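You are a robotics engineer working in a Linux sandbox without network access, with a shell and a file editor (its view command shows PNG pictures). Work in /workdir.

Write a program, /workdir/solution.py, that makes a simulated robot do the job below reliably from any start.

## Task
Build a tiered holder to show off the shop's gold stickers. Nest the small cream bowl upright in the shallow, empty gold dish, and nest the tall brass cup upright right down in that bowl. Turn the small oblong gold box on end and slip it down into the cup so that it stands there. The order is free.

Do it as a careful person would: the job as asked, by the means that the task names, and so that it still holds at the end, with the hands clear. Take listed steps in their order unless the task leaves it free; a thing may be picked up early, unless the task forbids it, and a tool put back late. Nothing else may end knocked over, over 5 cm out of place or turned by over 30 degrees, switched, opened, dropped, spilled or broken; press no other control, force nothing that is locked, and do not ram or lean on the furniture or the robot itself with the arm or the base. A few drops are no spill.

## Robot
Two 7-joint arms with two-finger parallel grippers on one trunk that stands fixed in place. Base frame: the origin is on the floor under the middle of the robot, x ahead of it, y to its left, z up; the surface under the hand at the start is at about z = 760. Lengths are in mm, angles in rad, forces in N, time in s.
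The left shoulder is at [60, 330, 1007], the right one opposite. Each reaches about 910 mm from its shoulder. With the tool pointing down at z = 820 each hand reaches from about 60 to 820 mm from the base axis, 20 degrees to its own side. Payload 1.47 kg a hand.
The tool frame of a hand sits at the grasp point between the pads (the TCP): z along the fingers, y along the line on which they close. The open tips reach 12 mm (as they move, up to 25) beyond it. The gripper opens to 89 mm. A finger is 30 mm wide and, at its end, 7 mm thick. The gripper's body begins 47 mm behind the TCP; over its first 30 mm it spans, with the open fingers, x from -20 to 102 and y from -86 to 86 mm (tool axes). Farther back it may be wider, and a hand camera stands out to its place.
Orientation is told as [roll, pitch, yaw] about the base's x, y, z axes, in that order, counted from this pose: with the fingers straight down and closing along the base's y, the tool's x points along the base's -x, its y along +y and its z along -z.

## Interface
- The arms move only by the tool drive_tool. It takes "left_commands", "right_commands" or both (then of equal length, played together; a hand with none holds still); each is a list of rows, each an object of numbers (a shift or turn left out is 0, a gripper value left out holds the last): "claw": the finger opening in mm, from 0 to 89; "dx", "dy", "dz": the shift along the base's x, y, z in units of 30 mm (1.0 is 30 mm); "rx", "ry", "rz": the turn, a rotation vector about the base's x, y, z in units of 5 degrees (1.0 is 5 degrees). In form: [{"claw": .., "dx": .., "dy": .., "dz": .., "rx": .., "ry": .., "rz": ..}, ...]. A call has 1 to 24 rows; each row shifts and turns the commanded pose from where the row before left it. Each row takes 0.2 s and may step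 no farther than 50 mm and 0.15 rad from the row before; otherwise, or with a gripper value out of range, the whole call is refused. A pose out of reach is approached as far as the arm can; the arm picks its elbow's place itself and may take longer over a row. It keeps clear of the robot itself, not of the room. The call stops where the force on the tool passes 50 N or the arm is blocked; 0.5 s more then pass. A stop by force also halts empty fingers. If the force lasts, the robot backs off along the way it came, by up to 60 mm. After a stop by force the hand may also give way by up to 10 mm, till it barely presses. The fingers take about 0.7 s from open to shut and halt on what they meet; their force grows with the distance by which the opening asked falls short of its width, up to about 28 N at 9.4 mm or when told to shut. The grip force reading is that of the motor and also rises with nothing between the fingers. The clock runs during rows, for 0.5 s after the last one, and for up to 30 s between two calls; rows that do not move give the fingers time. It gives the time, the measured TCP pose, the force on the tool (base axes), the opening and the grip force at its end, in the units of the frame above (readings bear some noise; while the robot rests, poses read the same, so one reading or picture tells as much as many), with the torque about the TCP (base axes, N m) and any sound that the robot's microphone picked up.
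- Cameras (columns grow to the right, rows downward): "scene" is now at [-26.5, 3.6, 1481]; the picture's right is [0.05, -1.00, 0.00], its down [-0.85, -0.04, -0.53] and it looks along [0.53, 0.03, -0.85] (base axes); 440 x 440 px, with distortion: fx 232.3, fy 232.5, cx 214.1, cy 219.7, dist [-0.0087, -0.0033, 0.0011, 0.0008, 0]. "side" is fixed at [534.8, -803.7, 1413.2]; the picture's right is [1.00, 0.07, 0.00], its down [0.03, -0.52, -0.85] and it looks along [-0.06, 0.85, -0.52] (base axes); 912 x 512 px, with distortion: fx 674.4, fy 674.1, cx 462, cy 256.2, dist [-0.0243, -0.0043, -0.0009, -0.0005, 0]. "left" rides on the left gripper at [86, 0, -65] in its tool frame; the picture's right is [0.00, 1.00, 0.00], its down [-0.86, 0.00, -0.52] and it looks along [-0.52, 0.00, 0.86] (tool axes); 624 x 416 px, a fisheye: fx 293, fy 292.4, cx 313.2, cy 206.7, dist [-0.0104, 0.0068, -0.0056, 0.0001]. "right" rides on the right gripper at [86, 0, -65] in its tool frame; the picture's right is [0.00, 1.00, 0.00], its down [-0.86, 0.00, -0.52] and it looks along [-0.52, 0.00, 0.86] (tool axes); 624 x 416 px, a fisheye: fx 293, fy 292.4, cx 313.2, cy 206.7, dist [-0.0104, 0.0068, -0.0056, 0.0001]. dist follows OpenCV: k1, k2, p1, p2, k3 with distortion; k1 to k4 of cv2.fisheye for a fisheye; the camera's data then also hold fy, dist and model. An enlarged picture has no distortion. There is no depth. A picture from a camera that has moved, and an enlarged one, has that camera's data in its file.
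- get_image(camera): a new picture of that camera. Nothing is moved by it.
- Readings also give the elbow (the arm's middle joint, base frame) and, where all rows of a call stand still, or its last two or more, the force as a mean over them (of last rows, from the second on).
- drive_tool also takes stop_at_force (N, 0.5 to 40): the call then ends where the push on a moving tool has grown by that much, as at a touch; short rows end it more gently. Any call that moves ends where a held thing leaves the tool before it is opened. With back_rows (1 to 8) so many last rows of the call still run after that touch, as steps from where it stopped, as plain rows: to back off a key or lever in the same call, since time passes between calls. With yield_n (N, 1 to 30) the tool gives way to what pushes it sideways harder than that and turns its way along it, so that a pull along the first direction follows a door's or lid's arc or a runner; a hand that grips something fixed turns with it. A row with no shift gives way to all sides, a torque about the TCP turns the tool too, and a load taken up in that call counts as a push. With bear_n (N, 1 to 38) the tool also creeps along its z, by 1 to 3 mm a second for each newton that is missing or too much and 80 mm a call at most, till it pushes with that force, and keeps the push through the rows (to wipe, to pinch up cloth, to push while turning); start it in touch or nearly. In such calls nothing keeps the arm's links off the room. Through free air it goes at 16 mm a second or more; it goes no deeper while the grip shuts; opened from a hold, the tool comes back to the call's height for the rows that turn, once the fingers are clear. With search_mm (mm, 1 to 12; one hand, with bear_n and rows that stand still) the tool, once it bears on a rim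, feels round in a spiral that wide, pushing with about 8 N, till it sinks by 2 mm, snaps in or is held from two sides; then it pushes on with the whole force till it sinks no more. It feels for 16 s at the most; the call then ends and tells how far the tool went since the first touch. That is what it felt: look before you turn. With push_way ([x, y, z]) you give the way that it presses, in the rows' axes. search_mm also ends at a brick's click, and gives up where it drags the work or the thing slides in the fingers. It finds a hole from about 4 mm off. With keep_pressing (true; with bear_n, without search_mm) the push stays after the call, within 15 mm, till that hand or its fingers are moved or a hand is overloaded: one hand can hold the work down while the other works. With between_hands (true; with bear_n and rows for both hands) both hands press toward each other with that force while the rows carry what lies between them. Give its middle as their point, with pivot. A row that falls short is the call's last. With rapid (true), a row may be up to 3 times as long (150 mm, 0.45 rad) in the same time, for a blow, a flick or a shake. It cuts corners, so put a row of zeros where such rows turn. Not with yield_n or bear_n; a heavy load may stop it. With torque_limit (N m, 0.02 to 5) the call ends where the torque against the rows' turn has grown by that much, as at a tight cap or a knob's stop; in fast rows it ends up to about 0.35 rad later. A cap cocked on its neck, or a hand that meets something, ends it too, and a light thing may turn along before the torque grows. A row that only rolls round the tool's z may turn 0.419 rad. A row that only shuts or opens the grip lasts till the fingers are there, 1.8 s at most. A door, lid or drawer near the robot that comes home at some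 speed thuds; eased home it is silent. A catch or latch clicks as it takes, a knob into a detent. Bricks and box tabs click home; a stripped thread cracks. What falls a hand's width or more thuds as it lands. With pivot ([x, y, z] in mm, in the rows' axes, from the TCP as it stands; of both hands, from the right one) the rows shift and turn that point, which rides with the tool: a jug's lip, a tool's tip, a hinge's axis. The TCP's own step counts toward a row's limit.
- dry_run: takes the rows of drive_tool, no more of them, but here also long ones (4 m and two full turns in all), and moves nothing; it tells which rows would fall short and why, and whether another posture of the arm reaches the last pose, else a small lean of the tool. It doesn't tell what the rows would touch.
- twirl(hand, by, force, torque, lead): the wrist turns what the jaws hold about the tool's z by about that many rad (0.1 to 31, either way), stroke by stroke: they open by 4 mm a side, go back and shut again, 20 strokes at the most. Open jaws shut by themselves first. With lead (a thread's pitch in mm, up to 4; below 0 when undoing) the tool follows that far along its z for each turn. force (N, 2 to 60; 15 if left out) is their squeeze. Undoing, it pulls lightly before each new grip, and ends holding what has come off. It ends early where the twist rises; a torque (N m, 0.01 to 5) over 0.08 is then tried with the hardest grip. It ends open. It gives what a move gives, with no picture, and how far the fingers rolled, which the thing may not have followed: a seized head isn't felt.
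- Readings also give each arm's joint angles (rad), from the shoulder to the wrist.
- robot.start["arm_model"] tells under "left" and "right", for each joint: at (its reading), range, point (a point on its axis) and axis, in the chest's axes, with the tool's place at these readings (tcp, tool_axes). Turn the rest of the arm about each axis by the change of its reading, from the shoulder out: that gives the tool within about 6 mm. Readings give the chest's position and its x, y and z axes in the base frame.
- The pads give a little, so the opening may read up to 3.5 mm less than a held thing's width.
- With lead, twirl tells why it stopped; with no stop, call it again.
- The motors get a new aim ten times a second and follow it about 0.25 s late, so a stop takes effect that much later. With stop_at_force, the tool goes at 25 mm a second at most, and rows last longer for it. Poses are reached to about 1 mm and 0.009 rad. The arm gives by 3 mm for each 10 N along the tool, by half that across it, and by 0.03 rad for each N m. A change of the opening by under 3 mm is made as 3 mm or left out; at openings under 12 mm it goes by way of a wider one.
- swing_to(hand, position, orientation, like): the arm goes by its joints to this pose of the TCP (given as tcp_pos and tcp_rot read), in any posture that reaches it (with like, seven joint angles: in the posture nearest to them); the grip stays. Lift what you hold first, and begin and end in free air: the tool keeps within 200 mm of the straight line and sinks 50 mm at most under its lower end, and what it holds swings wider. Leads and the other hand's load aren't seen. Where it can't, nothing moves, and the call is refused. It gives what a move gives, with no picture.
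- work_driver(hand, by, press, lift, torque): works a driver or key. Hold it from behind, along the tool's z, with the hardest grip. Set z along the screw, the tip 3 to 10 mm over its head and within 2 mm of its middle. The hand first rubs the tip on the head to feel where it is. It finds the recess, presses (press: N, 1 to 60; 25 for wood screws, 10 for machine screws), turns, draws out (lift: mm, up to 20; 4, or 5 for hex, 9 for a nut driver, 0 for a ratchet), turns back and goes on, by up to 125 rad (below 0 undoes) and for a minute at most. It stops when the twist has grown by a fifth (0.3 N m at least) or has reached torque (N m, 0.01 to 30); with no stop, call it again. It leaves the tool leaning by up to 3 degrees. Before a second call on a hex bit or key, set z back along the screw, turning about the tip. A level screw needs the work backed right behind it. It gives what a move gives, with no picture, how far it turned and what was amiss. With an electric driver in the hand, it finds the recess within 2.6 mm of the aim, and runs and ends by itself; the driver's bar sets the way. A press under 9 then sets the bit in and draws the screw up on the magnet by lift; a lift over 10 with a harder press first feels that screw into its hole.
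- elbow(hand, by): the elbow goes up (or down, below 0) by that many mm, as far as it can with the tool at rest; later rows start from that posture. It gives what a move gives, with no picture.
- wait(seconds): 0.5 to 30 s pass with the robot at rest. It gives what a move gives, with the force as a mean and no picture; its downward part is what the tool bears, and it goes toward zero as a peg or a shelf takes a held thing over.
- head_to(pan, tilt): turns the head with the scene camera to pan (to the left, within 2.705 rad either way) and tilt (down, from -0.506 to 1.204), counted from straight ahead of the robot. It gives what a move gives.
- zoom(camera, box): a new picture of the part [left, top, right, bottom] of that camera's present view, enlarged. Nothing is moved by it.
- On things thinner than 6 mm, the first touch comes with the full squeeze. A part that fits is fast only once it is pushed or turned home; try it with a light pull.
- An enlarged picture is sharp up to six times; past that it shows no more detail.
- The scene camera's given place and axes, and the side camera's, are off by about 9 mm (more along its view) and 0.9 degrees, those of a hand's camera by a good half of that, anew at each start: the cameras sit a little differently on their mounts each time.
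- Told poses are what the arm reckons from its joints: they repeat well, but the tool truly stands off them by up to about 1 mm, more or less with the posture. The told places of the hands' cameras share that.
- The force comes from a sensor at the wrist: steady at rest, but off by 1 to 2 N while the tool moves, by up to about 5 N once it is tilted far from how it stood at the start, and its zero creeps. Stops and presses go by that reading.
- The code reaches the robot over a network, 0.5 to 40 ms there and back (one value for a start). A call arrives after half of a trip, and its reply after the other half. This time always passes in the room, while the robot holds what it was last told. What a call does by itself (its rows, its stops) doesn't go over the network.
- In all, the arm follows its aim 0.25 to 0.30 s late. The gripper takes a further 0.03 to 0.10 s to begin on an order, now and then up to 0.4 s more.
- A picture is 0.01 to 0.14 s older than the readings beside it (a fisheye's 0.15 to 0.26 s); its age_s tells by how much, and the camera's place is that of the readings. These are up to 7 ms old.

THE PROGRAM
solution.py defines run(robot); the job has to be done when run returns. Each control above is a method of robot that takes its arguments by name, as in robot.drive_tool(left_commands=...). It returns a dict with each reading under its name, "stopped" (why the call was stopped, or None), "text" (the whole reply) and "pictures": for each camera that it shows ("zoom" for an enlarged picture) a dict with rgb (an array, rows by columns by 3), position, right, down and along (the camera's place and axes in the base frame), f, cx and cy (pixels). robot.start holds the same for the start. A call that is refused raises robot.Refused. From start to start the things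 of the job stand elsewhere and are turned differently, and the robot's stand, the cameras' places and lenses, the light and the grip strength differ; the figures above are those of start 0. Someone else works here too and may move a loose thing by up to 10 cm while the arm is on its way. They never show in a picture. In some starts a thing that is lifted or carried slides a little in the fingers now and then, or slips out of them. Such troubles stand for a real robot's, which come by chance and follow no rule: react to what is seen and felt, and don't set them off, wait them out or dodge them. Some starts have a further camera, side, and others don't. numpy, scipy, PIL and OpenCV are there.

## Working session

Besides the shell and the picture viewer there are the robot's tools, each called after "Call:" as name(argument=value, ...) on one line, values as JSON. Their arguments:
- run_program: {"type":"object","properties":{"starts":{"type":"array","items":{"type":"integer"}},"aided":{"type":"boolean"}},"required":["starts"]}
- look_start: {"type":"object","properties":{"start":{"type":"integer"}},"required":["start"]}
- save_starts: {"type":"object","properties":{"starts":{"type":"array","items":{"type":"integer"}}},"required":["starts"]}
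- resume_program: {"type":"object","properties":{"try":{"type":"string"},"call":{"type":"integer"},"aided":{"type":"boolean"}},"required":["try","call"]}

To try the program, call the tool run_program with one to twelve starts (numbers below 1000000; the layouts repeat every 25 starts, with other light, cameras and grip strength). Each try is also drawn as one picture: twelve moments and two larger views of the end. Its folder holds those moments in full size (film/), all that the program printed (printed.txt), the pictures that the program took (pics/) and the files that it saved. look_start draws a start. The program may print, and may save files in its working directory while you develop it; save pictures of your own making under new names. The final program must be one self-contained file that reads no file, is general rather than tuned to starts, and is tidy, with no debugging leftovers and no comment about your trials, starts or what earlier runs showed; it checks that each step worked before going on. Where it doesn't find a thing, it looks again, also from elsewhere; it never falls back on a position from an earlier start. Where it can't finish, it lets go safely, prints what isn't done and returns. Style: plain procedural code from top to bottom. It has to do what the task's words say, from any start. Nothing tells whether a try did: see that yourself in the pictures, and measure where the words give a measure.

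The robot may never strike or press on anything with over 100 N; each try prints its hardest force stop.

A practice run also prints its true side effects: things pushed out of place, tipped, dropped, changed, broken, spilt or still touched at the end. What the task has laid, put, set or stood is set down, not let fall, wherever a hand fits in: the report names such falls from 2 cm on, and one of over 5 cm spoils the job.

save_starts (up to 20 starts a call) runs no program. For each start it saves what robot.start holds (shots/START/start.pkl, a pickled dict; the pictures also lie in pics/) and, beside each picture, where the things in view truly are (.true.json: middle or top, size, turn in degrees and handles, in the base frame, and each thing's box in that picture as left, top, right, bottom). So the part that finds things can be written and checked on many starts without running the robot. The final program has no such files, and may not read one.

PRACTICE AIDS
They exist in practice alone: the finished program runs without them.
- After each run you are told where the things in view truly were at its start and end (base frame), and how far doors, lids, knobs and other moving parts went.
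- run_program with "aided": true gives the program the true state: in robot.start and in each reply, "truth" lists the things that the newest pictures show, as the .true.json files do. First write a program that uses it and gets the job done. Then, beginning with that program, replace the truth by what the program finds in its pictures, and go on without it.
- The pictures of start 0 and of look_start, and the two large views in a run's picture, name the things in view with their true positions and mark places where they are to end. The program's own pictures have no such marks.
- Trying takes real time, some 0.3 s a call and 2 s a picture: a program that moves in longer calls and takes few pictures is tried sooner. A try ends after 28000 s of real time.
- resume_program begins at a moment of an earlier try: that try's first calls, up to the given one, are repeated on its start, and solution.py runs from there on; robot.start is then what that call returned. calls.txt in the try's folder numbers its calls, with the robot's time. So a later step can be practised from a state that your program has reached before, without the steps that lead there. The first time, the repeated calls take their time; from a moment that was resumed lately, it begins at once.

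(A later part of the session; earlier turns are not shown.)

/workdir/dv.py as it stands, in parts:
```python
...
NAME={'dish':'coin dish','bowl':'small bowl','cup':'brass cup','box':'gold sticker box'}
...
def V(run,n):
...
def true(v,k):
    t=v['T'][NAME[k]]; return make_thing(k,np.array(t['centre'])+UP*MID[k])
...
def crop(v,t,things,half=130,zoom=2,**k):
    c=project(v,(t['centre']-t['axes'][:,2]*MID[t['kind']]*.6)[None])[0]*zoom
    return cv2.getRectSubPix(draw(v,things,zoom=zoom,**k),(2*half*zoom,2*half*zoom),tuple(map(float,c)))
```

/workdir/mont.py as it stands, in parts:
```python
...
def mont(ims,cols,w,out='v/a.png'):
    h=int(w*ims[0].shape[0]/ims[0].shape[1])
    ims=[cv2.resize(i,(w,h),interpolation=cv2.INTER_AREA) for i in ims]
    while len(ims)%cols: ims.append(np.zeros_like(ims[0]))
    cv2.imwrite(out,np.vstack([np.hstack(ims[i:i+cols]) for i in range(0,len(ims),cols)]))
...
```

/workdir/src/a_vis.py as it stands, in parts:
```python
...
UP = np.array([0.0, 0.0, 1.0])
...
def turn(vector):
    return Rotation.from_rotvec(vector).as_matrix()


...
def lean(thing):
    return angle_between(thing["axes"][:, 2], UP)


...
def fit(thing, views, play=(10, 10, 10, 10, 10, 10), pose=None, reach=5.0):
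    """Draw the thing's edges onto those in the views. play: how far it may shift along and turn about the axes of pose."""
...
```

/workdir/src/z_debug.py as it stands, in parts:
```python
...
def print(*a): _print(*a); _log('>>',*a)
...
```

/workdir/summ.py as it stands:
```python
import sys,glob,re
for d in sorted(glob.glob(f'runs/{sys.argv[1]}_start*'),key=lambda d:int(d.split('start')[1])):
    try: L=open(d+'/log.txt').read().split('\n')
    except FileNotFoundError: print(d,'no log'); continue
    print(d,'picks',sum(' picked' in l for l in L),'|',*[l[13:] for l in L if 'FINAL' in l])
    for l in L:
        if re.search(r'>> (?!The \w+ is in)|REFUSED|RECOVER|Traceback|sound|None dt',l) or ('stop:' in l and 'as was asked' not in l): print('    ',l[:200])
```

Call:
run_program(starts=[0,1,2,4,5,16,7,9], aided=true)

```text
start 0: the program ran to its end; ended at 265 s after 184 calls; force stops 0; side effects: none; picture: runs/009_start0/film.png
truly, at the start (base frame, mm): small bowl middle [226.0, -188.0, 784.0], turned -86.0 degrees; coin dish top [379.0, 45.0, 762.0], turned 32.0 degrees; brass cup middle [283.0, 260.0, 810.0], turned -125.0 degrees; bead bowl top [226.0, -188.0, 765.0], turned -86.0 degrees; gold sticker box middle [817.0, -17.0, 775.0], turned -92.0 degrees; brass cup top [283.0, 260.0, 764.0], turned -125.0 degrees; wooden rubber stamp middle [490.0, -200.0, 799.0], turned -90.0 degrees; kraft card middle [500.0, -70.0, 760.0], turned -93.0 degrees; sticker pack middle [496.0, 145.0, 817.0], turned -90.0 degrees; sticker pack middle [524.0, 150.0, 819.0], turned -90.0 degrees; sticker pack middle [538.0, 155.0, 821.0], turned -90.0 degrees; sticker pack middle [552.0, 163.0, 817.0], turned -90.0 degrees; sticker pack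 middle [566.0, 148.0, 817.0], turned -90.0 degrees; sticker pack middle [582.0, 132.0, 825.0], turned -90.0 degrees; coin dish middle [379.0, 45.0, 769.0], turned 32.0 degrees; sticker pack middle [595.0, 145.0, 819.0], turned -90.0 degrees
truly, at the end (base frame, mm): small bowl middle [381.0, 45.0, 788.0], turned -86.0 degrees; coin dish top [379.0, 45.0, 762.0], turned 32.0 degrees; brass cup middle [380.0, 45.0, 831.0], turned -127.0 degrees; bead bowl top [381.0, 45.0, 769.0], turned -86.0 degrees; gold sticker box middle [384.0, 44.0, 835.0], turned -52.0 degrees; brass cup top [381.0, 44.0, 785.0], turned -127.0 degrees; wrapping cloth middle [339.0, -681.0, 760.0], its own corners [[183.0, -522.0, 761.0], [181.0, -825.0, 761.0], [485.0, -833.0, 761.0], [487.0, -531.0, 761.0]], 100% lying open; box lid middle [265.0, 835.0, 857.0], turned -87.0 degrees; polishing block middle [400.0, 750.0, 786.0], turned -90.0 degrees; eraser middle [485.0, 675.0, 766.0], turned -20.0 degrees; gift box middle [265.0, 835.0, 808.0], turned -87.0 degrees; backing card middle [540.0, -460.0, 761.0], turned -92.0 degrees; card drawer middle [380.0, 633.0, 659.0], slid to 0.0 (shut 0.0, open 300.0); polish tin lid middle [400.0, 845.0, 783.0], turned -90.0 degrees; postal scale tare button middle [529.0, -755.0, 779.0], slid to -0.0 (shut 0.0, open 2.0); ink pad middle [540.0, -330.0, 768.0], turned -90.0 degrees
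truly, parts that move: wrapping drawer slides from 0 (shut) to 300 (open) mm: 0 at the start, 0 to 0 on the way, 0 at the end; postal scale tare button slides from 0 (shut) to 2 (open) mm: -0 at the start, -0 to -0 on the way, -0 at the end; tape drawer slides from 0 (shut) to 300 (open) mm: 0 at the start, 0 to 0 on the way, 0 at the end; card drawer slides from 0 (shut) to 300 (open) mm: 0 at the start, 0 to 0 on the way, 0 at the end
The bowl is in the dish.
The cup is in the bowl.
The box is in the cup.

start 1: the program ran to its end; ended at 307 s after 211 calls; force stops 0; side effects: none; picture: runs/009_start1/film.png
truly, at the start (base frame, mm): small bowl middle [233.0, -161.0, 784.0], turned -96.0 degrees; coin dish top [356.0, 44.0, 762.0], turned 150.0 degrees; brass cup middle [323.0, 244.0, 810.0], turned 85.0 degrees; bead bowl top [233.0, -161.0, 765.0], turned -96.0 degrees; gold sticker box middle [817.0, -17.0, 775.0], turned -92.0 degrees; brass cup top [323.0, 244.0, 764.0], turned 85.0 degrees; sticker pack middle [496.0, 145.0, 817.0], turned -90.0 degrees; sticker pack middle [524.0, 150.0, 819.0], turned -90.0 degrees; sticker pack middle [538.0, 155.0, 821.0], turned -90.0 degrees; sticker pack middle [552.0, 163.0, 817.0], turned -90.0 degrees; sticker pack middle [566.0, 148.0, 817.0], turned -90.0 degrees; sticker pack middle [582.0, 132.0, 825.0], turned -90.0 degrees; sticker pack middle [595.0, 145.0, 819.0], turned -90.0 degrees; clear tray middle [552.0, 148.0, 785.0], turned -90.0 degrees; sticker pack middle [609.0, 134.0, 822.0], turned -90.0 degrees; coin dish middle [356.0, 44.0, 769.0], turned 150.0 degrees
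truly, at the end (base frame, mm): small bowl middle [357.0, 44.0, 788.0], turned -96.0 degrees; coin dish top [356.0, 44.0, 762.0], turned 150.0 degrees; brass cup middle [357.0, 44.0, 831.0], turned 86.0 degrees; bead bowl top [357.0, 44.0, 769.0], turned -96.0 degrees; gold sticker box middle [360.0, 42.0, 835.0], turned -70.0 degrees; brass cup top [357.0, 44.0, 785.0], turned 86.0 degrees; wrapping cloth middle [339.0, -681.0, 760.0], its own corners [[183.0, -522.0, 761.0], [181.0, -825.0, 761.0], [485.0, -833.0, 761.0], [487.0, -531.0, 761.0]], 100% lying open; box lid middle [265.0, 835.0, 857.0], turned -87.0 degrees; polishing block middle [400.0, 750.0, 786.0], turned -90.0 degrees; eraser middle [485.0, 675.0, 766.0], turned -20.0 degrees; gift box middle [265.0, 835.0, 808.0], turned -87.0 degrees; backing card middle [540.0, -460.0, 761.0], turned -92.0 degrees; polish tin lid middle [400.0, 845.0, 783.0], turned -90.0 degrees; postal scale tare button middle [529.0, -755.0, 779.0], slid to -0.0 (shut 0.0, open 2.0); ink pad middle [540.0, -330.0, 768.0], turned -90.0 degrees; beeswax polish tin middle [400.0, 845.0, 773.0], turned -90.0 degrees
truly, parts that move: wrapping drawer slides from 0 (shut) to 300 (open) mm: 0 at the start, 0 to 0 on the way, 0 at the end; postal scale tare button slides from 0 (shut) to 2 (open) mm: -0 at the start, -0 to -0 on the way, -0 at the end; tape drawer slides from 0 (shut) to 300 (open) mm: 0 at the start, 0 to 0 on the way, 0 at the end
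The bowl: the bowl is no longer where it was
The bowl is in the dish.
The cup is in the bowl.
The box is in the cup.

start 2: the program ran to its end; ended at 263 s after 184 calls; force stops 0; side effects: none; picture: runs/009_start2/film.png
truly, at the start (base frame, mm): small bowl middle [346.0, -238.0, 784.0], turned -174.0 degrees; coin dish top [367.0, -19.0, 762.0], turned 43.0 degrees; brass cup middle [398.0, 196.0, 810.0], turned -119.0 degrees; bead bowl top [346.0, -238.0, 765.0], turned -174.0 degrees; gold sticker box middle [817.0, 33.0, 775.0], turned -92.0 degrees; brass cup top [398.0, 196.0, 764.0], turned -119.0 degrees; wooden rubber stamp middle [490.0, -150.0, 799.0], turned -90.0 degrees; ink pad middle [540.0, -280.0, 768.0], turned -90.0 degrees; sticker pack middle [496.0, 195.0, 817.0], turned -90.0 degrees; coin dish middle [367.0, -19.0, 769.0], turned 43.0 degrees; sticker pack middle [524.0, 200.0, 819.0], turned -90.0 degrees; sticker pack middle [538.0, 205.0, 821.0], turned -90.0 degrees; kraft card middle [500.0, -20.0, 760.0], turned -93.0 degrees; sticker pack middle [552.0, 213.0, 817.0], turned -90.0 degrees; sticker pack middle [566.0, 198.0, 817.0], turned -90.0 degrees; sticker pack middle [582.0, 182.0, 825.0], turned -90.0 degrees
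truly, at the end (base frame, mm): small bowl middle [368.0, -20.0, 788.0], turned -173.0 degrees; coin dish top [367.0, -19.0, 762.0], turned 43.0 degrees; brass cup middle [368.0, -20.0, 831.0], turned -114.0 degrees; bead bowl top [368.0, -20.0, 769.0], turned -173.0 degrees; gold sticker box middle [369.0, -19.0, 835.0], turned -92.0 degrees; brass cup top [368.0, -21.0, 785.0], turned -114.0 degrees; wrapping cloth middle [339.0, -631.0, 760.0], its own corners [[183.0, -472.0, 761.0], [181.0, -775.0, 761.0], [485.0, -783.0, 761.0], [487.0, -481.0, 761.0]], 100% lying open; polishing block middle [400.0, 800.0, 786.0], turned -90.0 degrees; box lid middle [265.0, 885.0, 857.0], turned -87.0 degrees; eraser middle [485.0, 725.0, 766.0], turned -20.0 degrees; postal scale tare button middle [529.0, -705.0, 779.0], slid to -0.0 (shut 0.0, open 2.0); backing card middle [540.0, -410.0, 761.0], turned -92.0 degrees; gift box middle [265.0, 885.0, 808.0], turned -87.0 degrees; card drawer middle [380.0, 683.0, 659.0], slid to 0.0 (shut 0.0, open 300.0)
truly, parts that move: stamp frame slides from 0 (shut) to 14 (open) mm: -0 at the start, -0 to -0 on the way, -0 at the end; wrapping drawer slides from 0 (shut) to 300 (open) mm: 0 at the start, 0 to 0 on the way, 0 at the end; postal scale tare button slides from 0 (shut) to 2 (open) mm: -0 at the start, -0 to -0 on the way, -0 at the end; tape drawer slides from 0 (shut) to 300 (open) mm: 0 at the start, 0 to 0 on the way, 0 at the end; card drawer slides from 0 (shut) to 300 (open) mm: 0 at the start, 0 to 0 on the way, 0 at the end
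The bowl is in the dish.
The cup is in the bowl.
The box is in the cup.

start 4: the program ran to its end; ended at 482 s after 349 calls; force stops 0; side effects: none; picture: runs/009_start4/film.png
truly, at the start (base frame, mm): small bowl middle [298.0, -125.0, 784.0], turned 119.0 degrees; coin dish top [242.0, 107.0, 762.0], turned -16.0 degrees; brass cup middle [409.0, 211.0, 810.0], turned 173.0 degrees; bead bowl top [298.0, -125.0, 765.0], turned 119.0 degrees; gold sticker box middle [817.0, 83.0, 775.0], turned -92.0 degrees; brass cup top [409.0, 211.0, 764.0], turned 173.0 degrees; sticker pack middle [496.0, 245.0, 817.0], turned -90.0 degrees; sticker pack middle [524.0, 250.0, 819.0], turned -90.0 degrees; sticker pack middle [538.0, 255.0, 821.0], turned -90.0 degrees; coin dish middle [242.0, 107.0, 769.0], turned -16.0 degrees; sticker pack middle [552.0, 263.0, 817.0], turned -90.0 degrees; sticker pack middle [566.0, 248.0, 817.0], turned -90.0 degrees; sticker pack middle [582.0, 232.0, 825.0], turned -90.0 degrees; wooden rubber stamp middle [490.0, -100.0, 799.0], turned -90.0 degrees; sticker pack middle [595.0, 245.0, 819.0], turned -90.0 degrees; clear tray middle [552.0, 248.0, 785.0], turned -90.0 degrees
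truly, at the end (base frame, mm): small bowl middle [257.0, 85.0, 788.0], turned 120.0 degrees; coin dish top [253.0, 88.0, 762.0], turned -13.0 degrees; brass cup middle [257.0, 85.0, 831.0], turned 169.0 degrees; bead bowl top [257.0, 85.0, 769.0], turned 120.0 degrees; gold sticker box middle [817.0, 83.0, 775.0], turned -92.0 degrees; brass cup top [258.0, 85.0, 785.0], turned 169.0 degrees; wrapping cloth middle [339.0, -581.0, 760.0], its own corners [[183.0, -422.0, 761.0], [181.0, -725.0, 761.0], [485.0, -733.0, 761.0], [487.0, -431.0, 761.0]], 100% lying open; postal scale tare button middle [529.0, -655.0, 779.0], slid to -0.0 (shut 0.0, open 2.0); eraser middle [485.0, 775.0, 766.0], turned -20.0 degrees; polishing block middle [400.0, 850.0, 786.0], turned -90.0 degrees; backing card middle [540.0, -360.0, 761.0], turned -92.0 degrees; sticker pack middle [496.0, 245.0, 817.0], turned -90.0 degrees; box lid middle [265.0, 935.0, 857.0], turned -87.0 degrees; postal scale middle [615.0, -600.0, 769.0], turned -90.0 degrees; sticker pack middle [524.0, 250.0, 819.0], turned -90.0 degrees
truly, parts that move: stamp frame slides from 0 (shut) to 14 (open) mm: -0 at the start, -0 to -0 on the way, -0 at the end; wrapping drawer slides from 0 (shut) to 300 (open) mm: 0 at the start, 0 to 0 on the way, 0 at the end; postal scale tare button slides from 0 (shut) to 2 (open) mm: -0 at the start, -0 to -0 on the way, -0 at the end; tape drawer slides from 0 (shut) to 300 (open) mm: 0 at the start, 0 to 0 on the way, 0 at the end
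The bowl is in the dish.
The cup is NOT in the bowl.

start 5: the program ran to its end; ended at 311 s after 198 calls; force stops 0; side effects: none; picture: runs/009_start5/film.png
truly, at the start (base frame, mm): small bowl middle [327.0, -181.0, 784.0], turned 76.0 degrees; coin dish top [380.0, -8.0, 762.0], turned -171.0 degrees; brass cup middle [416.0, 275.0, 810.0], turned -17.0 degrees; bead bowl top [327.0, -181.0, 765.0], turned 76.0 degrees; gold sticker box middle [817.0, 83.0, 775.0], turned -92.0 degrees; brass cup top [416.0, 275.0, 764.0], turned -17.0 degrees; sticker pack middle [496.0, 245.0, 817.0], turned -90.0 degrees; sticker pack middle [524.0, 250.0, 819.0], turned -90.0 degrees; wooden rubber stamp middle [490.0, -100.0, 799.0], turned -90.0 degrees; sticker pack middle [538.0, 255.0, 821.0], turned -90.0 degrees; sticker pack middle [552.0, 263.0, 817.0], turned -90.0 degrees; sticker pack middle [566.0, 248.0, 817.0], turned -90.0 degrees; sticker pack middle [582.0, 232.0, 825.0], turned -90.0 degrees; ink pad middle [540.0, -230.0, 768.0], turned -90.0 degrees; sticker pack middle [595.0, 245.0, 819.0], turned -90.0 degrees; sticker pack middle [609.0, 234.0, 822.0], turned -90.0 degrees
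truly, at the end (base frame, mm): small bowl middle [379.0, -5.0, 788.0], turned 95.0 degrees; coin dish top [380.0, -8.0, 762.0], turned -171.0 degrees; brass cup middle [379.0, -4.0, 831.0], turned -12.0 degrees; bead bowl top [379.0, -5.0, 769.0], turned 95.0 degrees; gold sticker box middle [380.0, -5.0, 835.0], turned -91.0 degrees; brass cup top [378.0, -6.0, 785.0], turned -12.0 degrees; wrapping cloth middle [339.0, -581.0, 760.0], its own corners [[183.0, -422.0, 761.0], [181.0, -725.0, 761.0], [485.0, -733.0, 761.0], [487.0, -431.0, 761.0]], 100% lying open; postal scale tare button middle [529.0, -655.0, 779.0], slid to -0.0 (shut 0.0, open 2.0); eraser middle [485.0, 775.0, 766.0], turned -20.0 degrees; polishing block middle [400.0, 850.0, 786.0], turned -90.0 degrees; backing card middle [540.0, -360.0, 761.0], turned -92.0 degrees; sticker pack middle [496.0, 245.0, 817.0], turned -90.0 degrees; box lid middle [265.0, 935.0, 857.0], turned -87.0 degrees; postal scale middle [615.0, -600.0, 769.0], turned -90.0 degrees
truly, parts that move: stamp frame slides from 0 (shut) to 14 (open) mm: -0 at the start, -0 to -0 on the way, -0 at the end; wrapping drawer slides from 0 (shut) to 300 (open) mm: 0 at the start, 0 to 0 on the way, 0 at the end; postal scale tare button slides from 0 (shut) to 2 (open) mm: -0 at the start, -0 to -0 on the way, -0 at the end; tape drawer slides from 0 (shut) to 300 (open) mm: 0 at the start, 0 to 0 on the way, 0 at the end
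The bowl is in the dish.
The cup is in the bowl.
The box is in the cup.

start 16: the program ran to its end; ended at 288 s after 193 calls; force stops 0; side effects: none; picture: runs/009_start16/film.png
truly, at the start (base frame, mm): small bowl middle [243.0, 15.0, 784.0], turned -176.0 degrees; coin dish top [326.0, 166.0, 762.0], turned -69.0 degrees; brass cup middle [305.0, 366.0, 810.0], turned 119.0 degrees; bead bowl top [243.0, 15.0, 765.0], turned -176.0 degrees; gold sticker box middle [817.0, 83.0, 775.0], turned -92.0 degrees; brass cup top [305.0, 366.0, 764.0], turned 119.0 degrees; wooden rubber stamp middle [490.0, -100.0, 799.0], turned -90.0 degrees; kraft card middle [500.0, 30.0, 760.0], turned -93.0 degrees; sticker pack middle [496.0, 245.0, 817.0], turned -90.0 degrees; sticker pack middle [582.0, 232.0, 825.0], turned -90.0 degrees; sticker pack middle [524.0, 250.0, 819.0], turned -90.0 degrees; sticker pack middle [538.0, 255.0, 821.0], turned -90.0 degrees; greeting card box middle [683.0, 71.0, 793.0], turned -90.0 degrees; sticker pack middle [566.0, 248.0, 817.0], turned -90.0 degrees; coin dish middle [326.0, 166.0, 769.0], turned -69.0 degrees; sticker pack middle [609.0, 234.0, 822.0], turned -90.0 degrees
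truly, at the end (base frame, mm): small bowl middle [327.0, 166.0, 788.0], turned -176.0 degrees; coin dish top [326.0, 166.0, 762.0], turned -69.0 degrees; brass cup middle [327.0, 166.0, 831.0], turned 120.0 degrees; bead bowl top [327.0, 166.0, 769.0], turned -176.0 degrees; gold sticker box middle [334.0, 160.0, 835.0], turned -71.0 degrees; brass cup top [326.0, 166.0, 785.0], turned 120.0 degrees; wrapping cloth middle [339.0, -581.0, 760.0], its own corners [[183.0, -422.0, 761.0], [181.0, -725.0, 761.0], [485.0, -733.0, 761.0], [487.0, -431.0, 761.0]], 100% lying open; postal scale tare button middle [529.0, -655.0, 779.0], slid to -0.0 (shut 0.0, open 2.0); sticker pack middle [496.0, 265.0, 817.0], turned -90.0 degrees; eraser middle [485.0, 775.0, 766.0], turned -20.0 degrees; polishing block middle [400.0, 850.0, 786.0], turned -90.0 degrees; backing card middle [540.0, -360.0, 761.0], turned -92.0 degrees; box lid middle [265.0, 935.0, 857.0], turned -87.0 degrees; postal scale middle [615.0, -600.0, 769.0], turned -90.0 degrees
truly, parts that move: stamp frame slides from 0 (shut) to 14 (open) mm: -0 at the start, -0 to -0 on the way, -0 at the end; wrapping drawer slides from 0 (shut) to 300 (open) mm: 0 at the start, 0 to 0 on the way, 0 at the end; postal scale tare button slides from 0 (shut) to 2 (open) mm: -0 at the start, -0 to -0 on the way, -0 at the end; tape drawer slides from 0 (shut) to 300 (open) mm: 0 at the start, 0 to 0 on the way, 0 at the end
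The bowl is in the dish.
The cup is in the bowl.
The box is in the cup.

start 7: the program ran to its end; ended at 294 s after 213 calls; force stops 0; side effects: none; picture: runs/009_start7/film.png
truly, at the start (base frame, mm): small bowl middle [338.0, -186.0, 784.0], turned 175.0 degrees; coin dish top [334.0, 10.0, 762.0], turned 5.0 degrees; brass cup middle [245.0, 211.0, 810.0], turned 85.0 degrees; bead bowl top [338.0, -186.0, 765.0], turned 175.0 degrees; gold sticker box middle [817.0, 33.0, 775.0], turned -92.0 degrees; brass cup top [245.0, 211.0, 764.0], turned 85.0 degrees; wooden rubber stamp middle [490.0, -150.0, 799.0], turned -90.0 degrees; sticker pack middle [496.0, 195.0, 817.0], turned -90.0 degrees; sticker pack middle [524.0, 200.0, 819.0], turned -90.0 degrees; sticker pack middle [538.0, 205.0, 821.0], turned -90.0 degrees; sticker pack middle [552.0, 213.0, 817.0], turned -90.0 degrees; sticker pack middle [566.0, 198.0, 817.0], turned -90.0 degrees; sticker pack middle [582.0, 182.0, 825.0], turned -90.0 degrees; ink pad middle [540.0, -280.0, 768.0], turned -90.0 degrees; sticker pack middle [595.0, 195.0, 819.0], turned -90.0 degrees; sticker pack middle [609.0, 184.0, 822.0], turned -90.0 degrees
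truly, at the end (base frame, mm): small bowl middle [335.0, 11.0, 788.0], turned 177.0 degrees; coin dish top [334.0, 10.0, 762.0], turned 5.0 degrees; brass cup middle [335.0, 11.0, 831.0], turned 83.0 degrees; bead bowl top [335.0, 11.0, 769.0], turned 177.0 degrees; gold sticker box middle [337.0, 11.0, 835.0], turned -51.0 degrees; brass cup top [335.0, 10.0, 785.0], turned 83.0 degrees; wrapping cloth middle [339.0, -631.0, 760.0], its own corners [[183.0, -472.0, 761.0], [181.0, -775.0, 761.0], [485.0, -783.0, 761.0], [487.0, -481.0, 761.0]], 100% lying open; polishing block middle [400.0, 800.0, 786.0], turned -90.0 degrees; box lid middle [265.0, 885.0, 857.0], turned -87.0 degrees; eraser middle [485.0, 725.0, 766.0], turned -20.0 degrees; postal scale tare button middle [529.0, -705.0, 779.0], slid to -0.0 (shut 0.0, open 2.0); backing card middle [540.0, -410.0, 761.0], turned -92.0 degrees; wrapping drawer middle [380.0, -403.0, 659.0], slid to 0.0 (shut 0.0, open 300.0); gift box middle [265.0, 885.0, 808.0], turned -87.0 degrees; card drawer middle [380.0, 683.0, 659.0], slid to 0.0 (shut 0.0, open 300.0)
truly, parts that move: stamp frame slides from 0 (shut) to 14 (open) mm: -0 at the start, -0 to -0 on the way, -0 at the end; wrapping drawer slides from 0 (shut) to 300 (open) mm: 0 at the start, 0 to 0 on the way, 0 at the end; postal scale tare button slides from 0 (shut) to 2 (open) mm: -0 at the start, -0 to -0 on the way, -0 at the end; card drawer slides from 0 (shut) to 300 (open) mm: 0 at the start, 0 to 0 on the way, 0 at the end; tape drawer slides from 0 (shut) to 300 (open) mm: 0 at the start, 0 to 0 on the way, 0 at the end
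The bowl: the fingers missed the bowl
The bowl is in the dish.
The cup is in the bowl.
The box is in the cup.

start 9: the program ran to its end; ended at 290 s after 209 calls; force stops 0; side effects: none; picture: runs/009_start9/film.png
truly, at the start (base frame, mm): small bowl middle [299.0, -252.0, 784.0], turned -76.0 degrees; coin dish top [261.0, -8.0, 762.0], turned -119.0 degrees; brass cup middle [338.0, 199.0, 810.0], turned 40.0 degrees; bead bowl top [299.0, -252.0, 765.0], turned -76.0 degrees; gold sticker box middle [817.0, -17.0, 775.0], turned -92.0 degrees; brass cup top [338.0, 199.0, 764.0], turned 40.0 degrees; sticker pack middle [496.0, 145.0, 817.0], turned -90.0 degrees; sticker pack middle [524.0, 150.0, 819.0], turned -90.0 degrees; wooden rubber stamp middle [490.0, -200.0, 799.0], turned -90.0 degrees; sticker pack middle [538.0, 155.0, 821.0], turned -90.0 degrees; sticker pack middle [552.0, 163.0, 817.0], turned -90.0 degrees; sticker pack middle [566.0, 148.0, 817.0], turned -90.0 degrees; sticker pack middle [582.0, 132.0, 825.0], turned -90.0 degrees; ink pad middle [540.0, -330.0, 768.0], turned -90.0 degrees; sticker pack middle [595.0, 145.0, 819.0], turned -90.0 degrees; sticker pack middle [609.0, 134.0, 822.0], turned -90.0 degrees
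truly, at the end (base frame, mm): small bowl middle [263.0, -7.0, 788.0], turned -72.0 degrees; coin dish top [261.0, -8.0, 762.0], turned -119.0 degrees; brass cup middle [262.0, -7.0, 831.0], turned 35.0 degrees; bead bowl top [263.0, -7.0, 769.0], turned -72.0 degrees; gold sticker box middle [265.0, -7.0, 835.0], turned -52.0 degrees; brass cup top [264.0, -7.0, 785.0], turned 35.0 degrees; wrapping cloth middle [339.0, -681.0, 760.0], its own corners [[183.0, -522.0, 761.0], [181.0, -825.0, 761.0], [485.0, -833.0, 761.0], [487.0, -531.0, 761.0]], 100% lying open; box lid middle [265.0, 835.0, 857.0], turned -87.0 degrees; polishing block middle [400.0, 750.0, 786.0], turned -90.0 degrees; eraser middle [485.0, 675.0, 766.0], turned -20.0 degrees; gift box middle [265.0, 835.0, 808.0], turned -87.0 degrees; backing card middle [540.0, -460.0, 761.0], turned -92.0 degrees; polish tin lid middle [400.0, 845.0, 783.0], turned -90.0 degrees; postal scale tare button middle [529.0, -755.0, 779.0], slid to -0.0 (shut 0.0, open 2.0); ink pad middle [540.0, -330.0, 768.0], turned -90.0 degrees; beeswax polish tin middle [400.0, 845.0, 773.0], turned -90.0 degrees
truly, parts that move: wrapping drawer slides from 0 (shut) to 300 (open) mm: 0 at the start, 0 to 0 on the way, 0 at the end; postal scale tare button slides from 0 (shut) to 2 (open) mm: -0 at the start, -0 to -0 on the way, -0 at the end; tape drawer slides from 0 (shut) to 300 (open) mm: 0 at the start, 0 to 0 on the way, 0 at the end
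The bowl: the arm fell short
The bowl: the bowl is no longer where it was
The bowl is in the dish.
The cup is in the bowl.
The box is in the cup.
```

```bash
cd /workdir; python summ.py 009 | cut -c1-210; grep -E "recognise.*(bowl|cup)|base" runs/009_start4/log.txt | cut -c1-150 | head -12
```

```text
runs/009_start0 picks 4 | {'dish': ([379.0, 45.0, 769.0], 0), 'bowl': ([381.0, 45.0, 788.0], 0), 'cup': ([380.0, 45.0, 831.0], 1), 'box': ([384.0, 44.0, 835.0], 90)}
runs/009_start1 picks 4 | {'dish': ([356.0, 44.0, 769.0], 0), 'bowl': ([357.0, 44.0, 788.0], 0), 'cup': ([357.0, 44.0, 831.0], 0), 'box': ([360.0, 42.0, 835.0], 90)}
      104.1 >> The bowl: the bowl is no longer where it was
      104.1 RECOVER right [ 280.2 -123.1  872.8] [130.   0.  12.] w 29.6 q [ 0.7 -0.3  0.1  2.6  0.   1.   1.6]
runs/009_start2 picks 4 | {'dish': ([367.0, -19.0, 769.0], 0), 'bowl': ([368.0, -20.0, 788.0], 0), 'cup': ([368.0, -20.0, 831.0], 2), 'box': ([369.0, -19.0, 835.0], 89)}
runs/009_start4 picks 11 | {'dish': ([252.0, 88.0, 769.0], 0), 'bowl': ([256.0, 84.0, 788.0], 0), 'cup': ([254.0, 85.0, 876.0], 1), 'box': ([817.0, 83.0, 775.0], 0)}
      477.9 >> The cup is NOT in the bowl.
runs/009_start5 picks 4 | {'dish': ([380.0, -8.0, 769.0], 0), 'bowl': ([379.0, -5.0, 788.0], 0), 'cup': ([379.0, -4.0, 831.0], 2), 'box': ([380.0, -5.0, 835.0], 91)}
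      230.6 recognise [34, 35] None dt 12.21
runs/009_start7 picks 4 | {'dish': ([334.0, 10.0, 769.0], 0), 'bowl': ([335.0, 11.0, 788.0], 0), 'cup': ([335.0, 11.0, 831.0], 1), 'box': ([337.0, 11.0, 835.0], 90)}
      104.6 >> The bowl: the fingers missed the bowl
      104.6 RECOVER right [ 365.7 -138.9  815.3] [329.7  -0.3 -11.9] w 29.9 q [ 0.6  0.   0.   2.5 -0.1  0.8 -1.9]
runs/009_start9 picks 4 | {'dish': ([261.0, -8.0, 769.0], 0), 'bowl': ([263.0, -7.0, 788.0], 0), 'cup': ([262.0, -7.0, 831.0], 2), 'box': ([265.0, -7.0, 835.0], 89)}
       83.3 REFUSED swing_to it found no way there; nothing moved
       86.7 >> The bowl: the arm fell short
       86.7 RECOVER left [ 240.3 -214.8  977.8] [112.6  24.9  -0.1] w 88.9 q [ 1.1  0.1  0.1  2.1 -0.1  0.6  0.1]
      104.5 >> The bowl: the bowl is no longer where it was
      104.5 RECOVER right [ 356.6 -232.4  873.1] [290.2   0.1 -11.7] w 29.5 q [ 0.3 -0.2 -0.   2.5 -0.   1.  -1.6]
runs/009_start16 picks 4 | {'dish': ([326.0, 166.0, 769.0], 0), 'bowl': ([327.0, 166.0, 788.0], 0), 'cup': ([327.0, 166.0, 831.0], 1), 'box': ([334.0, 160.0, 835.0], 91)}
      260.6 recognise [38, 39] None dt 12.87
  51.9 recognise [1, 2, 3] bowl [ 299.2 -123.1  810.4] lean 1.9 sup 0.99 shown 0.97 | err [0.4 1.8 2.7] true tilt 0 z [760.0, 809.0] dt 1.66
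  51.9 recognise [1, 2, 3] cup [410.1 211.3 858.7] lean 0.4 sup 0.93 shown 0.98 | err [ 0.8  0.2 -1.3] true tilt 0 z [760.0, 860.0] dt 3.19
  86.1 recognise [17, 18] bowl [ 299.2 -125.7  810.2] lean 1.2 sup 0.98 shown 1.00 | err [ 1.  -0.2  2.5] true tilt 0 z [760.0, 809.0] dt 0.41
 110.1 base dish [241.2 107.4 776.6] lean 0.5 sup 1.00 shown 0.43 | err [-0.9  0.4 -0.4] true tilt 0 z [760.0, 778.0]
 125.0 recognise [21, 22] bowl [240.9 107.7 815.4] lean 0.3 sup 1.00 shown 0.93 | err [-1.3  0.8  3.7] true tilt 0 z [764.0, 813.0] dt 0.4
 134.8 recognise [23, 24] cup [409.3 210.4 855.8] lean 5.5 sup 0.97 shown 1.00 | err [-4.1  1.2 -4. ] true tilt 0 z [760.0, 860.0] dt 0.67
 155.3 base bowl [242.6 105.4 815. ] lean 0.4 sup 1.00 shown 0.56 | err [ 0.5 -1.5  3.3] true tilt 0 z [764.0, 813.0]
 168.3 recognise [27, 28] cup [242.5 108.1 882.5] lean 7.4 sup 1.00 shown 1.00 | err [ 2.9 -4.9  2. ] true tilt 2 z [780.0, 883.0] dt 0.79
 191.7 base bowl [243.1 100.8 814.9] lean 0.4 sup 1.00 shown 0.57 | err [-0.1 -1.1  3.2] true tilt 0 z [764.0, 813.0]
 206.7 recognise [31, 32] cup [241.9 102.8 882.6] lean 7.7 sup 0.96 shown 1.00 | err [ 3.1 -4.5  2.1] true tilt 2 z [779.0, 883.0] dt 0.64
 225.9 base bowl [244.9  99.4 814.9] lean 0.4 sup 1.00 shown 0.56 | err [-0.2 -1.5  3.2] true tilt 0 z [764.0, 813.0]
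 240.1 recognise [35, 36] cup [242.1 101.7 881.3] lean 7.5 sup 0.96 shown 1.00 | err [ 2.3 -4.3  0.7] true tilt 2 z [779.0, 884.0] dt 0.73
```

```bash
cd /workdir && cat > t15.py <<'EOF'
from dv import *
ims=[]
for r,n,k in [('009_start4',27,'cup'),('009_start4',23,'cup'),('009_start5',34,'box'),('009_start16',38,'box')]:
    vs=[V(r,n),V(r,n+1)]; t=true(vs[0],k); T=vs[0]['T'][NAME[k]]; print(T)
    if k=='box': t['axes']=turn(np.radians(T['yaw'])*UP)
    g=fit(t,vs); print(g)
    ims+=[crop(v,t,[g],90,zoom=3,every=2) for v in vs]
mont(ims,4,450)
EOF
python t15.py | cut -c1-250; sed -n '/ 207\./,$p' runs/009_start5/log.txt | cut -c1-200 | head -8; tail -9 runs/009_start16/log.txt | cut -c1-200
```

```text
{'name': 'brass cup', 'centre': [242.0, 107.0, 831.0], 'size': [86.0, 86.0, 100.0], 'yaw': 177.0, 'tilt': 2, 'foot_top_z': [780.0, 883.0]}
{'kind': 'cup', 'centre': array([242.6, 108. , 882.6]), 'axes': array([[ 1. ,  0. , -0. ],
       [-0. ,  1. ,  0.1],
       [ 0. , -0.1,  1. ]]), 'support': np.float64(1.0), 'shown': np.float64(1.0)}
{'name': 'brass cup', 'centre': [409.0, 211.0, 810.0], 'size': [86.0, 86.0, 100.0], 'yaw': 173.0, 'tilt': 0, 'foot_top_z': [760.0, 860.0]}
{'kind': 'cup', 'centre': array([409.4, 210.3, 855.8]), 'axes': array([[ 1. ,  0. ,  0.1],
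       [ 0. ,  1. , -0.1],
       [-0.1,  0.1,  1. ]]), 'support': np.float64(1.0), 'shown': np.float64(1.0)}
{'name': 'gold sticker box', 'centre': [245.0, 139.0, 810.0], 'size': [38.0, 100.0, 31.0], 'yaw': -92.0, 'tilt': 90, 'foot_top_z': [760.0, 860.0]}
{'kind': 'box', 'centre': array([245.7, 139.3, 809.4]), 'axes': array([[-0.,  1., -0.],
       [-1., -0., -0.],
       [-0.,  0.,  1.]]), 'support': np.float64(0.7875), 'shown': np.float64(1.0)}
{'name': 'gold sticker box', 'centre': [334.0, 160.0, 835.0], 'size': [38.0, 100.0, 31.0], 'yaw': -71.0, 'tilt': 91, 'foot_top_z': [785.0, 886.0]}
{'kind': 'box', 'centre': array([336. , 158.3, 835.6]), 'axes': array([[ 0.3,  0.9, -0. ],
       [-0.9,  0.3,  0. ],
       [ 0. ,  0. ,  1. ]]), 'support': np.float64(0.5921052631578947), 'shown': np.float64(0.9785407725321889)}
 243.7 held 37 box [330.9 164.  944.9] lean 0.7 sup 0.95 shown 0.64 | err [-1.1  1.  -1.1] true tilt 90 z [896.0, 996.0]
 243.7 base cup [325.3 164.4 882.1] lean 4.7 sup 0.99 shown 0.82 | err [ 2.9 -3.5  1.3] true tilt 1 z [781.0, 882.0]
 249.3   stop: stopped in row 6 (left hand): the force on the tool changed by as much as was asked; the c
 251.1 let go left [333.9 159.8 883.5] [108.1   0.1   0.2] w 30.4 q [ 0.1 -0.4  0.4  2.7  0.2  0.9 -0.9] foot [332.1 160.7 783.8] F [0.0, -0.2, 0.3]
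 260.6 recognise [38, 39] None dt 12.87
 281.8 recognise [40, 41] box [334.5 159.5 835.2] lean 1.0 sup 1.00 shown 1.00 | err [ 0.5 -0.5  0.2] true tilt 91 z [785.0, 886.0] dt 1.41
 281.8 >> The box is in the cup.
 288.1 end cpu 65.99
 288.1 FINAL {'dish': ([326.0, 166.0, 769.0], 0), 'bowl': ([327.0, 166.0, 788.0], 0), 'cup': ([327.0, 166.0, 831.0], 1), 'box': ([334.0, 160.0, 835.0], 91)}
```

View /workdir/v/a.png

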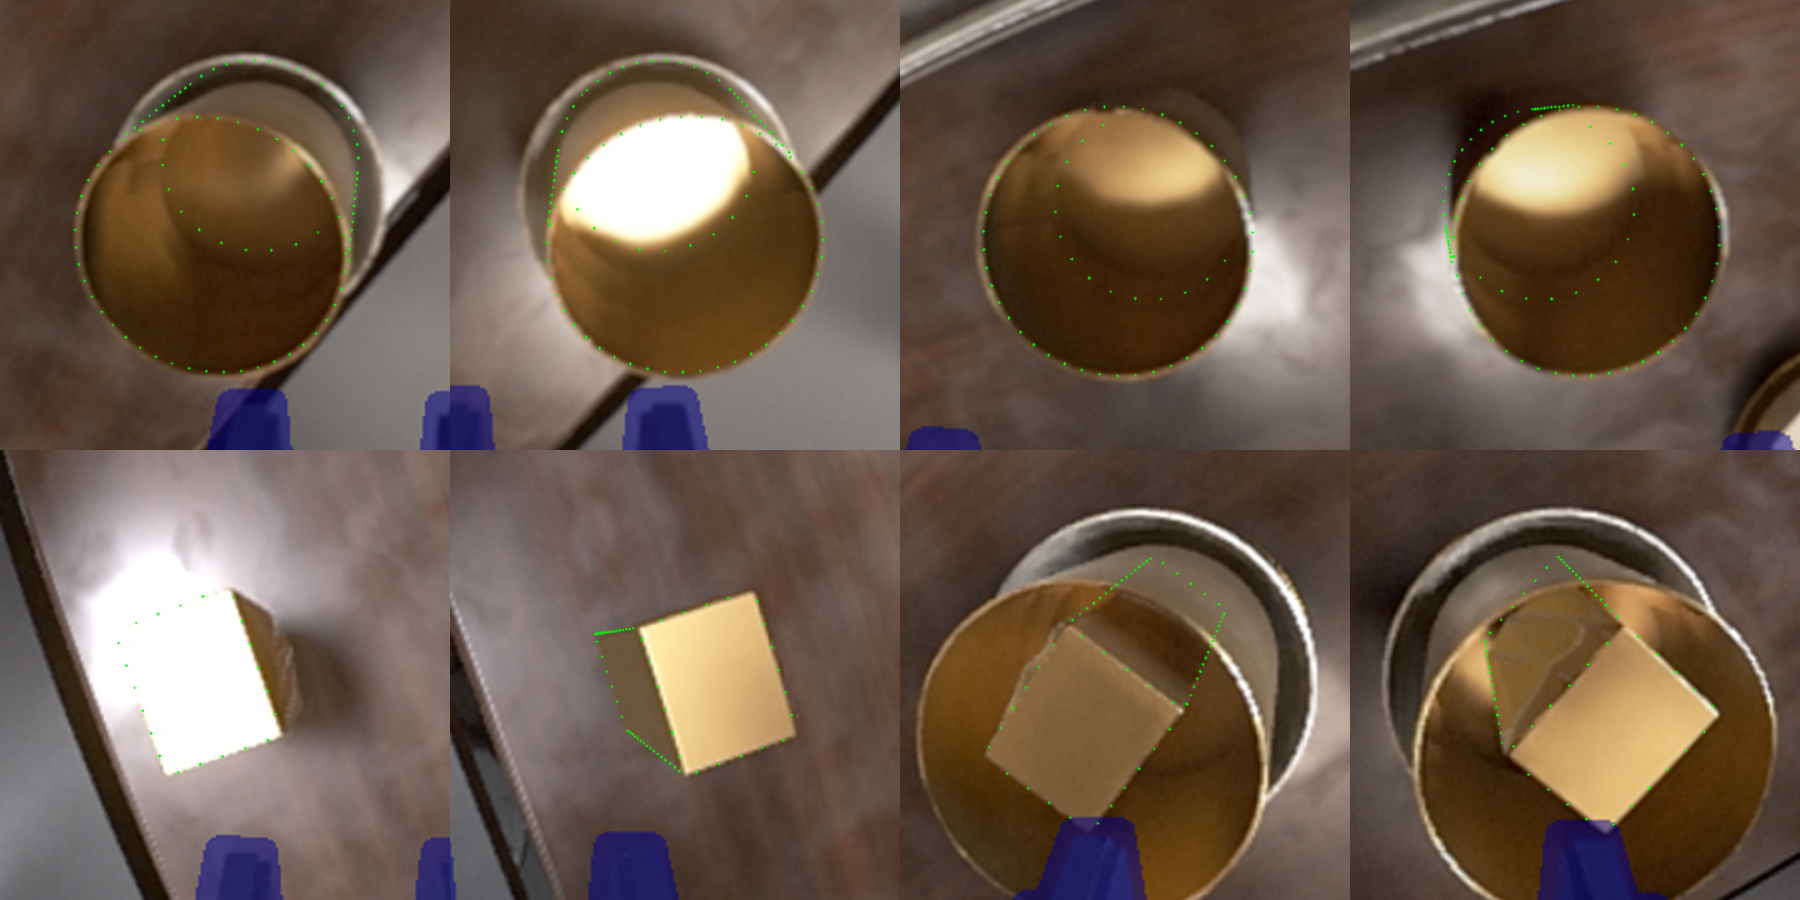

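```bash
cd /workdir && cat > t16.py <<'EOF'
from dv import *; import lib
pairs=[]
for d in sorted(glob.glob('runs/00[89]_start*')):
    for l in open(d+'/log.txt'):
        m=re.search(r'recognise \[(\d+), (\d+)\] cup',l)
        if m: pairs.append((d[5:],int(m[1])))
orig=lib.model_edges
def variant(mode):
    def me(t,v):
        p,tg,s=orig(t,v)
        keep={'all':p[:,2]<1,'rim':p[:,2]==0,'rim+floor':(p[:,2]==0)|(p[:,2]==-96)&~s,'rim+sides':s}[mode]
        return p[keep],tg[keep],s[keep]
    return me
R={}
for r,n in pairs:
    vs=[V(r,n),V(r,n+1)]; t=true(vs[0],'cup'); t['centre']+=[2,-2,1]
    for mode in ['all','rim','rim+floor','rim+sides']:
        lib.model_edges=variant(mode); R.setdefault(mode,[]).append(lean(fit(t,vs)))
    R.setdefault('true',[]).append(float(vs[0]['T']['brass cup']['tilt']))
for k,v in R.items(): print('%-10s'%k,' '.join('%.1f'%x for x in v))
EOF
python t16.py
```

```text
all        1.1 1.9 0.8 1.1 2.1 1.2 0.3 1.2 0.7 2.2 0.7 0.9 0.6 4.3 1.3 2.9 6.7 7.4 7.9 7.8 8.0 6.6 7.5 7.8 7.6 7.7 6.0 1.0 4.9 1.0 0.9 1.8
rim        0.8 7.2 6.7 6.0 7.0 4.4 2.4 0.8 0.8 1.2 0.3 2.1 1.2 0.6 1.2 3.2 1.6 3.3 1.1 1.0 2.5 3.9 3.8 1.0 1.1 1.2 2.1 4.6 1.4 0.5 1.1 3.1
rim+floor  3.2 1.9 0.8 1.1 2.1 1.2 0.3 1.2 4.3 2.2 3.8 0.9 0.7 2.7 0.7 2.9 2.7 5.4 5.4 5.7 5.5 4.5 5.2 5.7 5.5 5.5 1.1 1.0 4.9 1.0 3.1 1.8
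rim+sides  4.0 7.2 6.7 6.0 7.0 4.4 2.4 0.8 4.1 1.2 2.6 2.1 2.6 0.3 4.0 3.2 6.2 8.3 2.3 2.7 2.4 1.8 2.2 2.7 2.3 2.4 3.1 4.6 1.4 0.5 3.4 3.1
true       0.0 2.0 1.0 1.0 2.0 1.0 0.0 1.0 0.0 1.0 0.0 1.0 0.0 1.0 0.0 3.0 0.0 2.0 2.0 2.0 2.0 1.0 1.0 2.0 2.0 2.0 0.0 2.0 0.0 1.0 0.0 2.0
```

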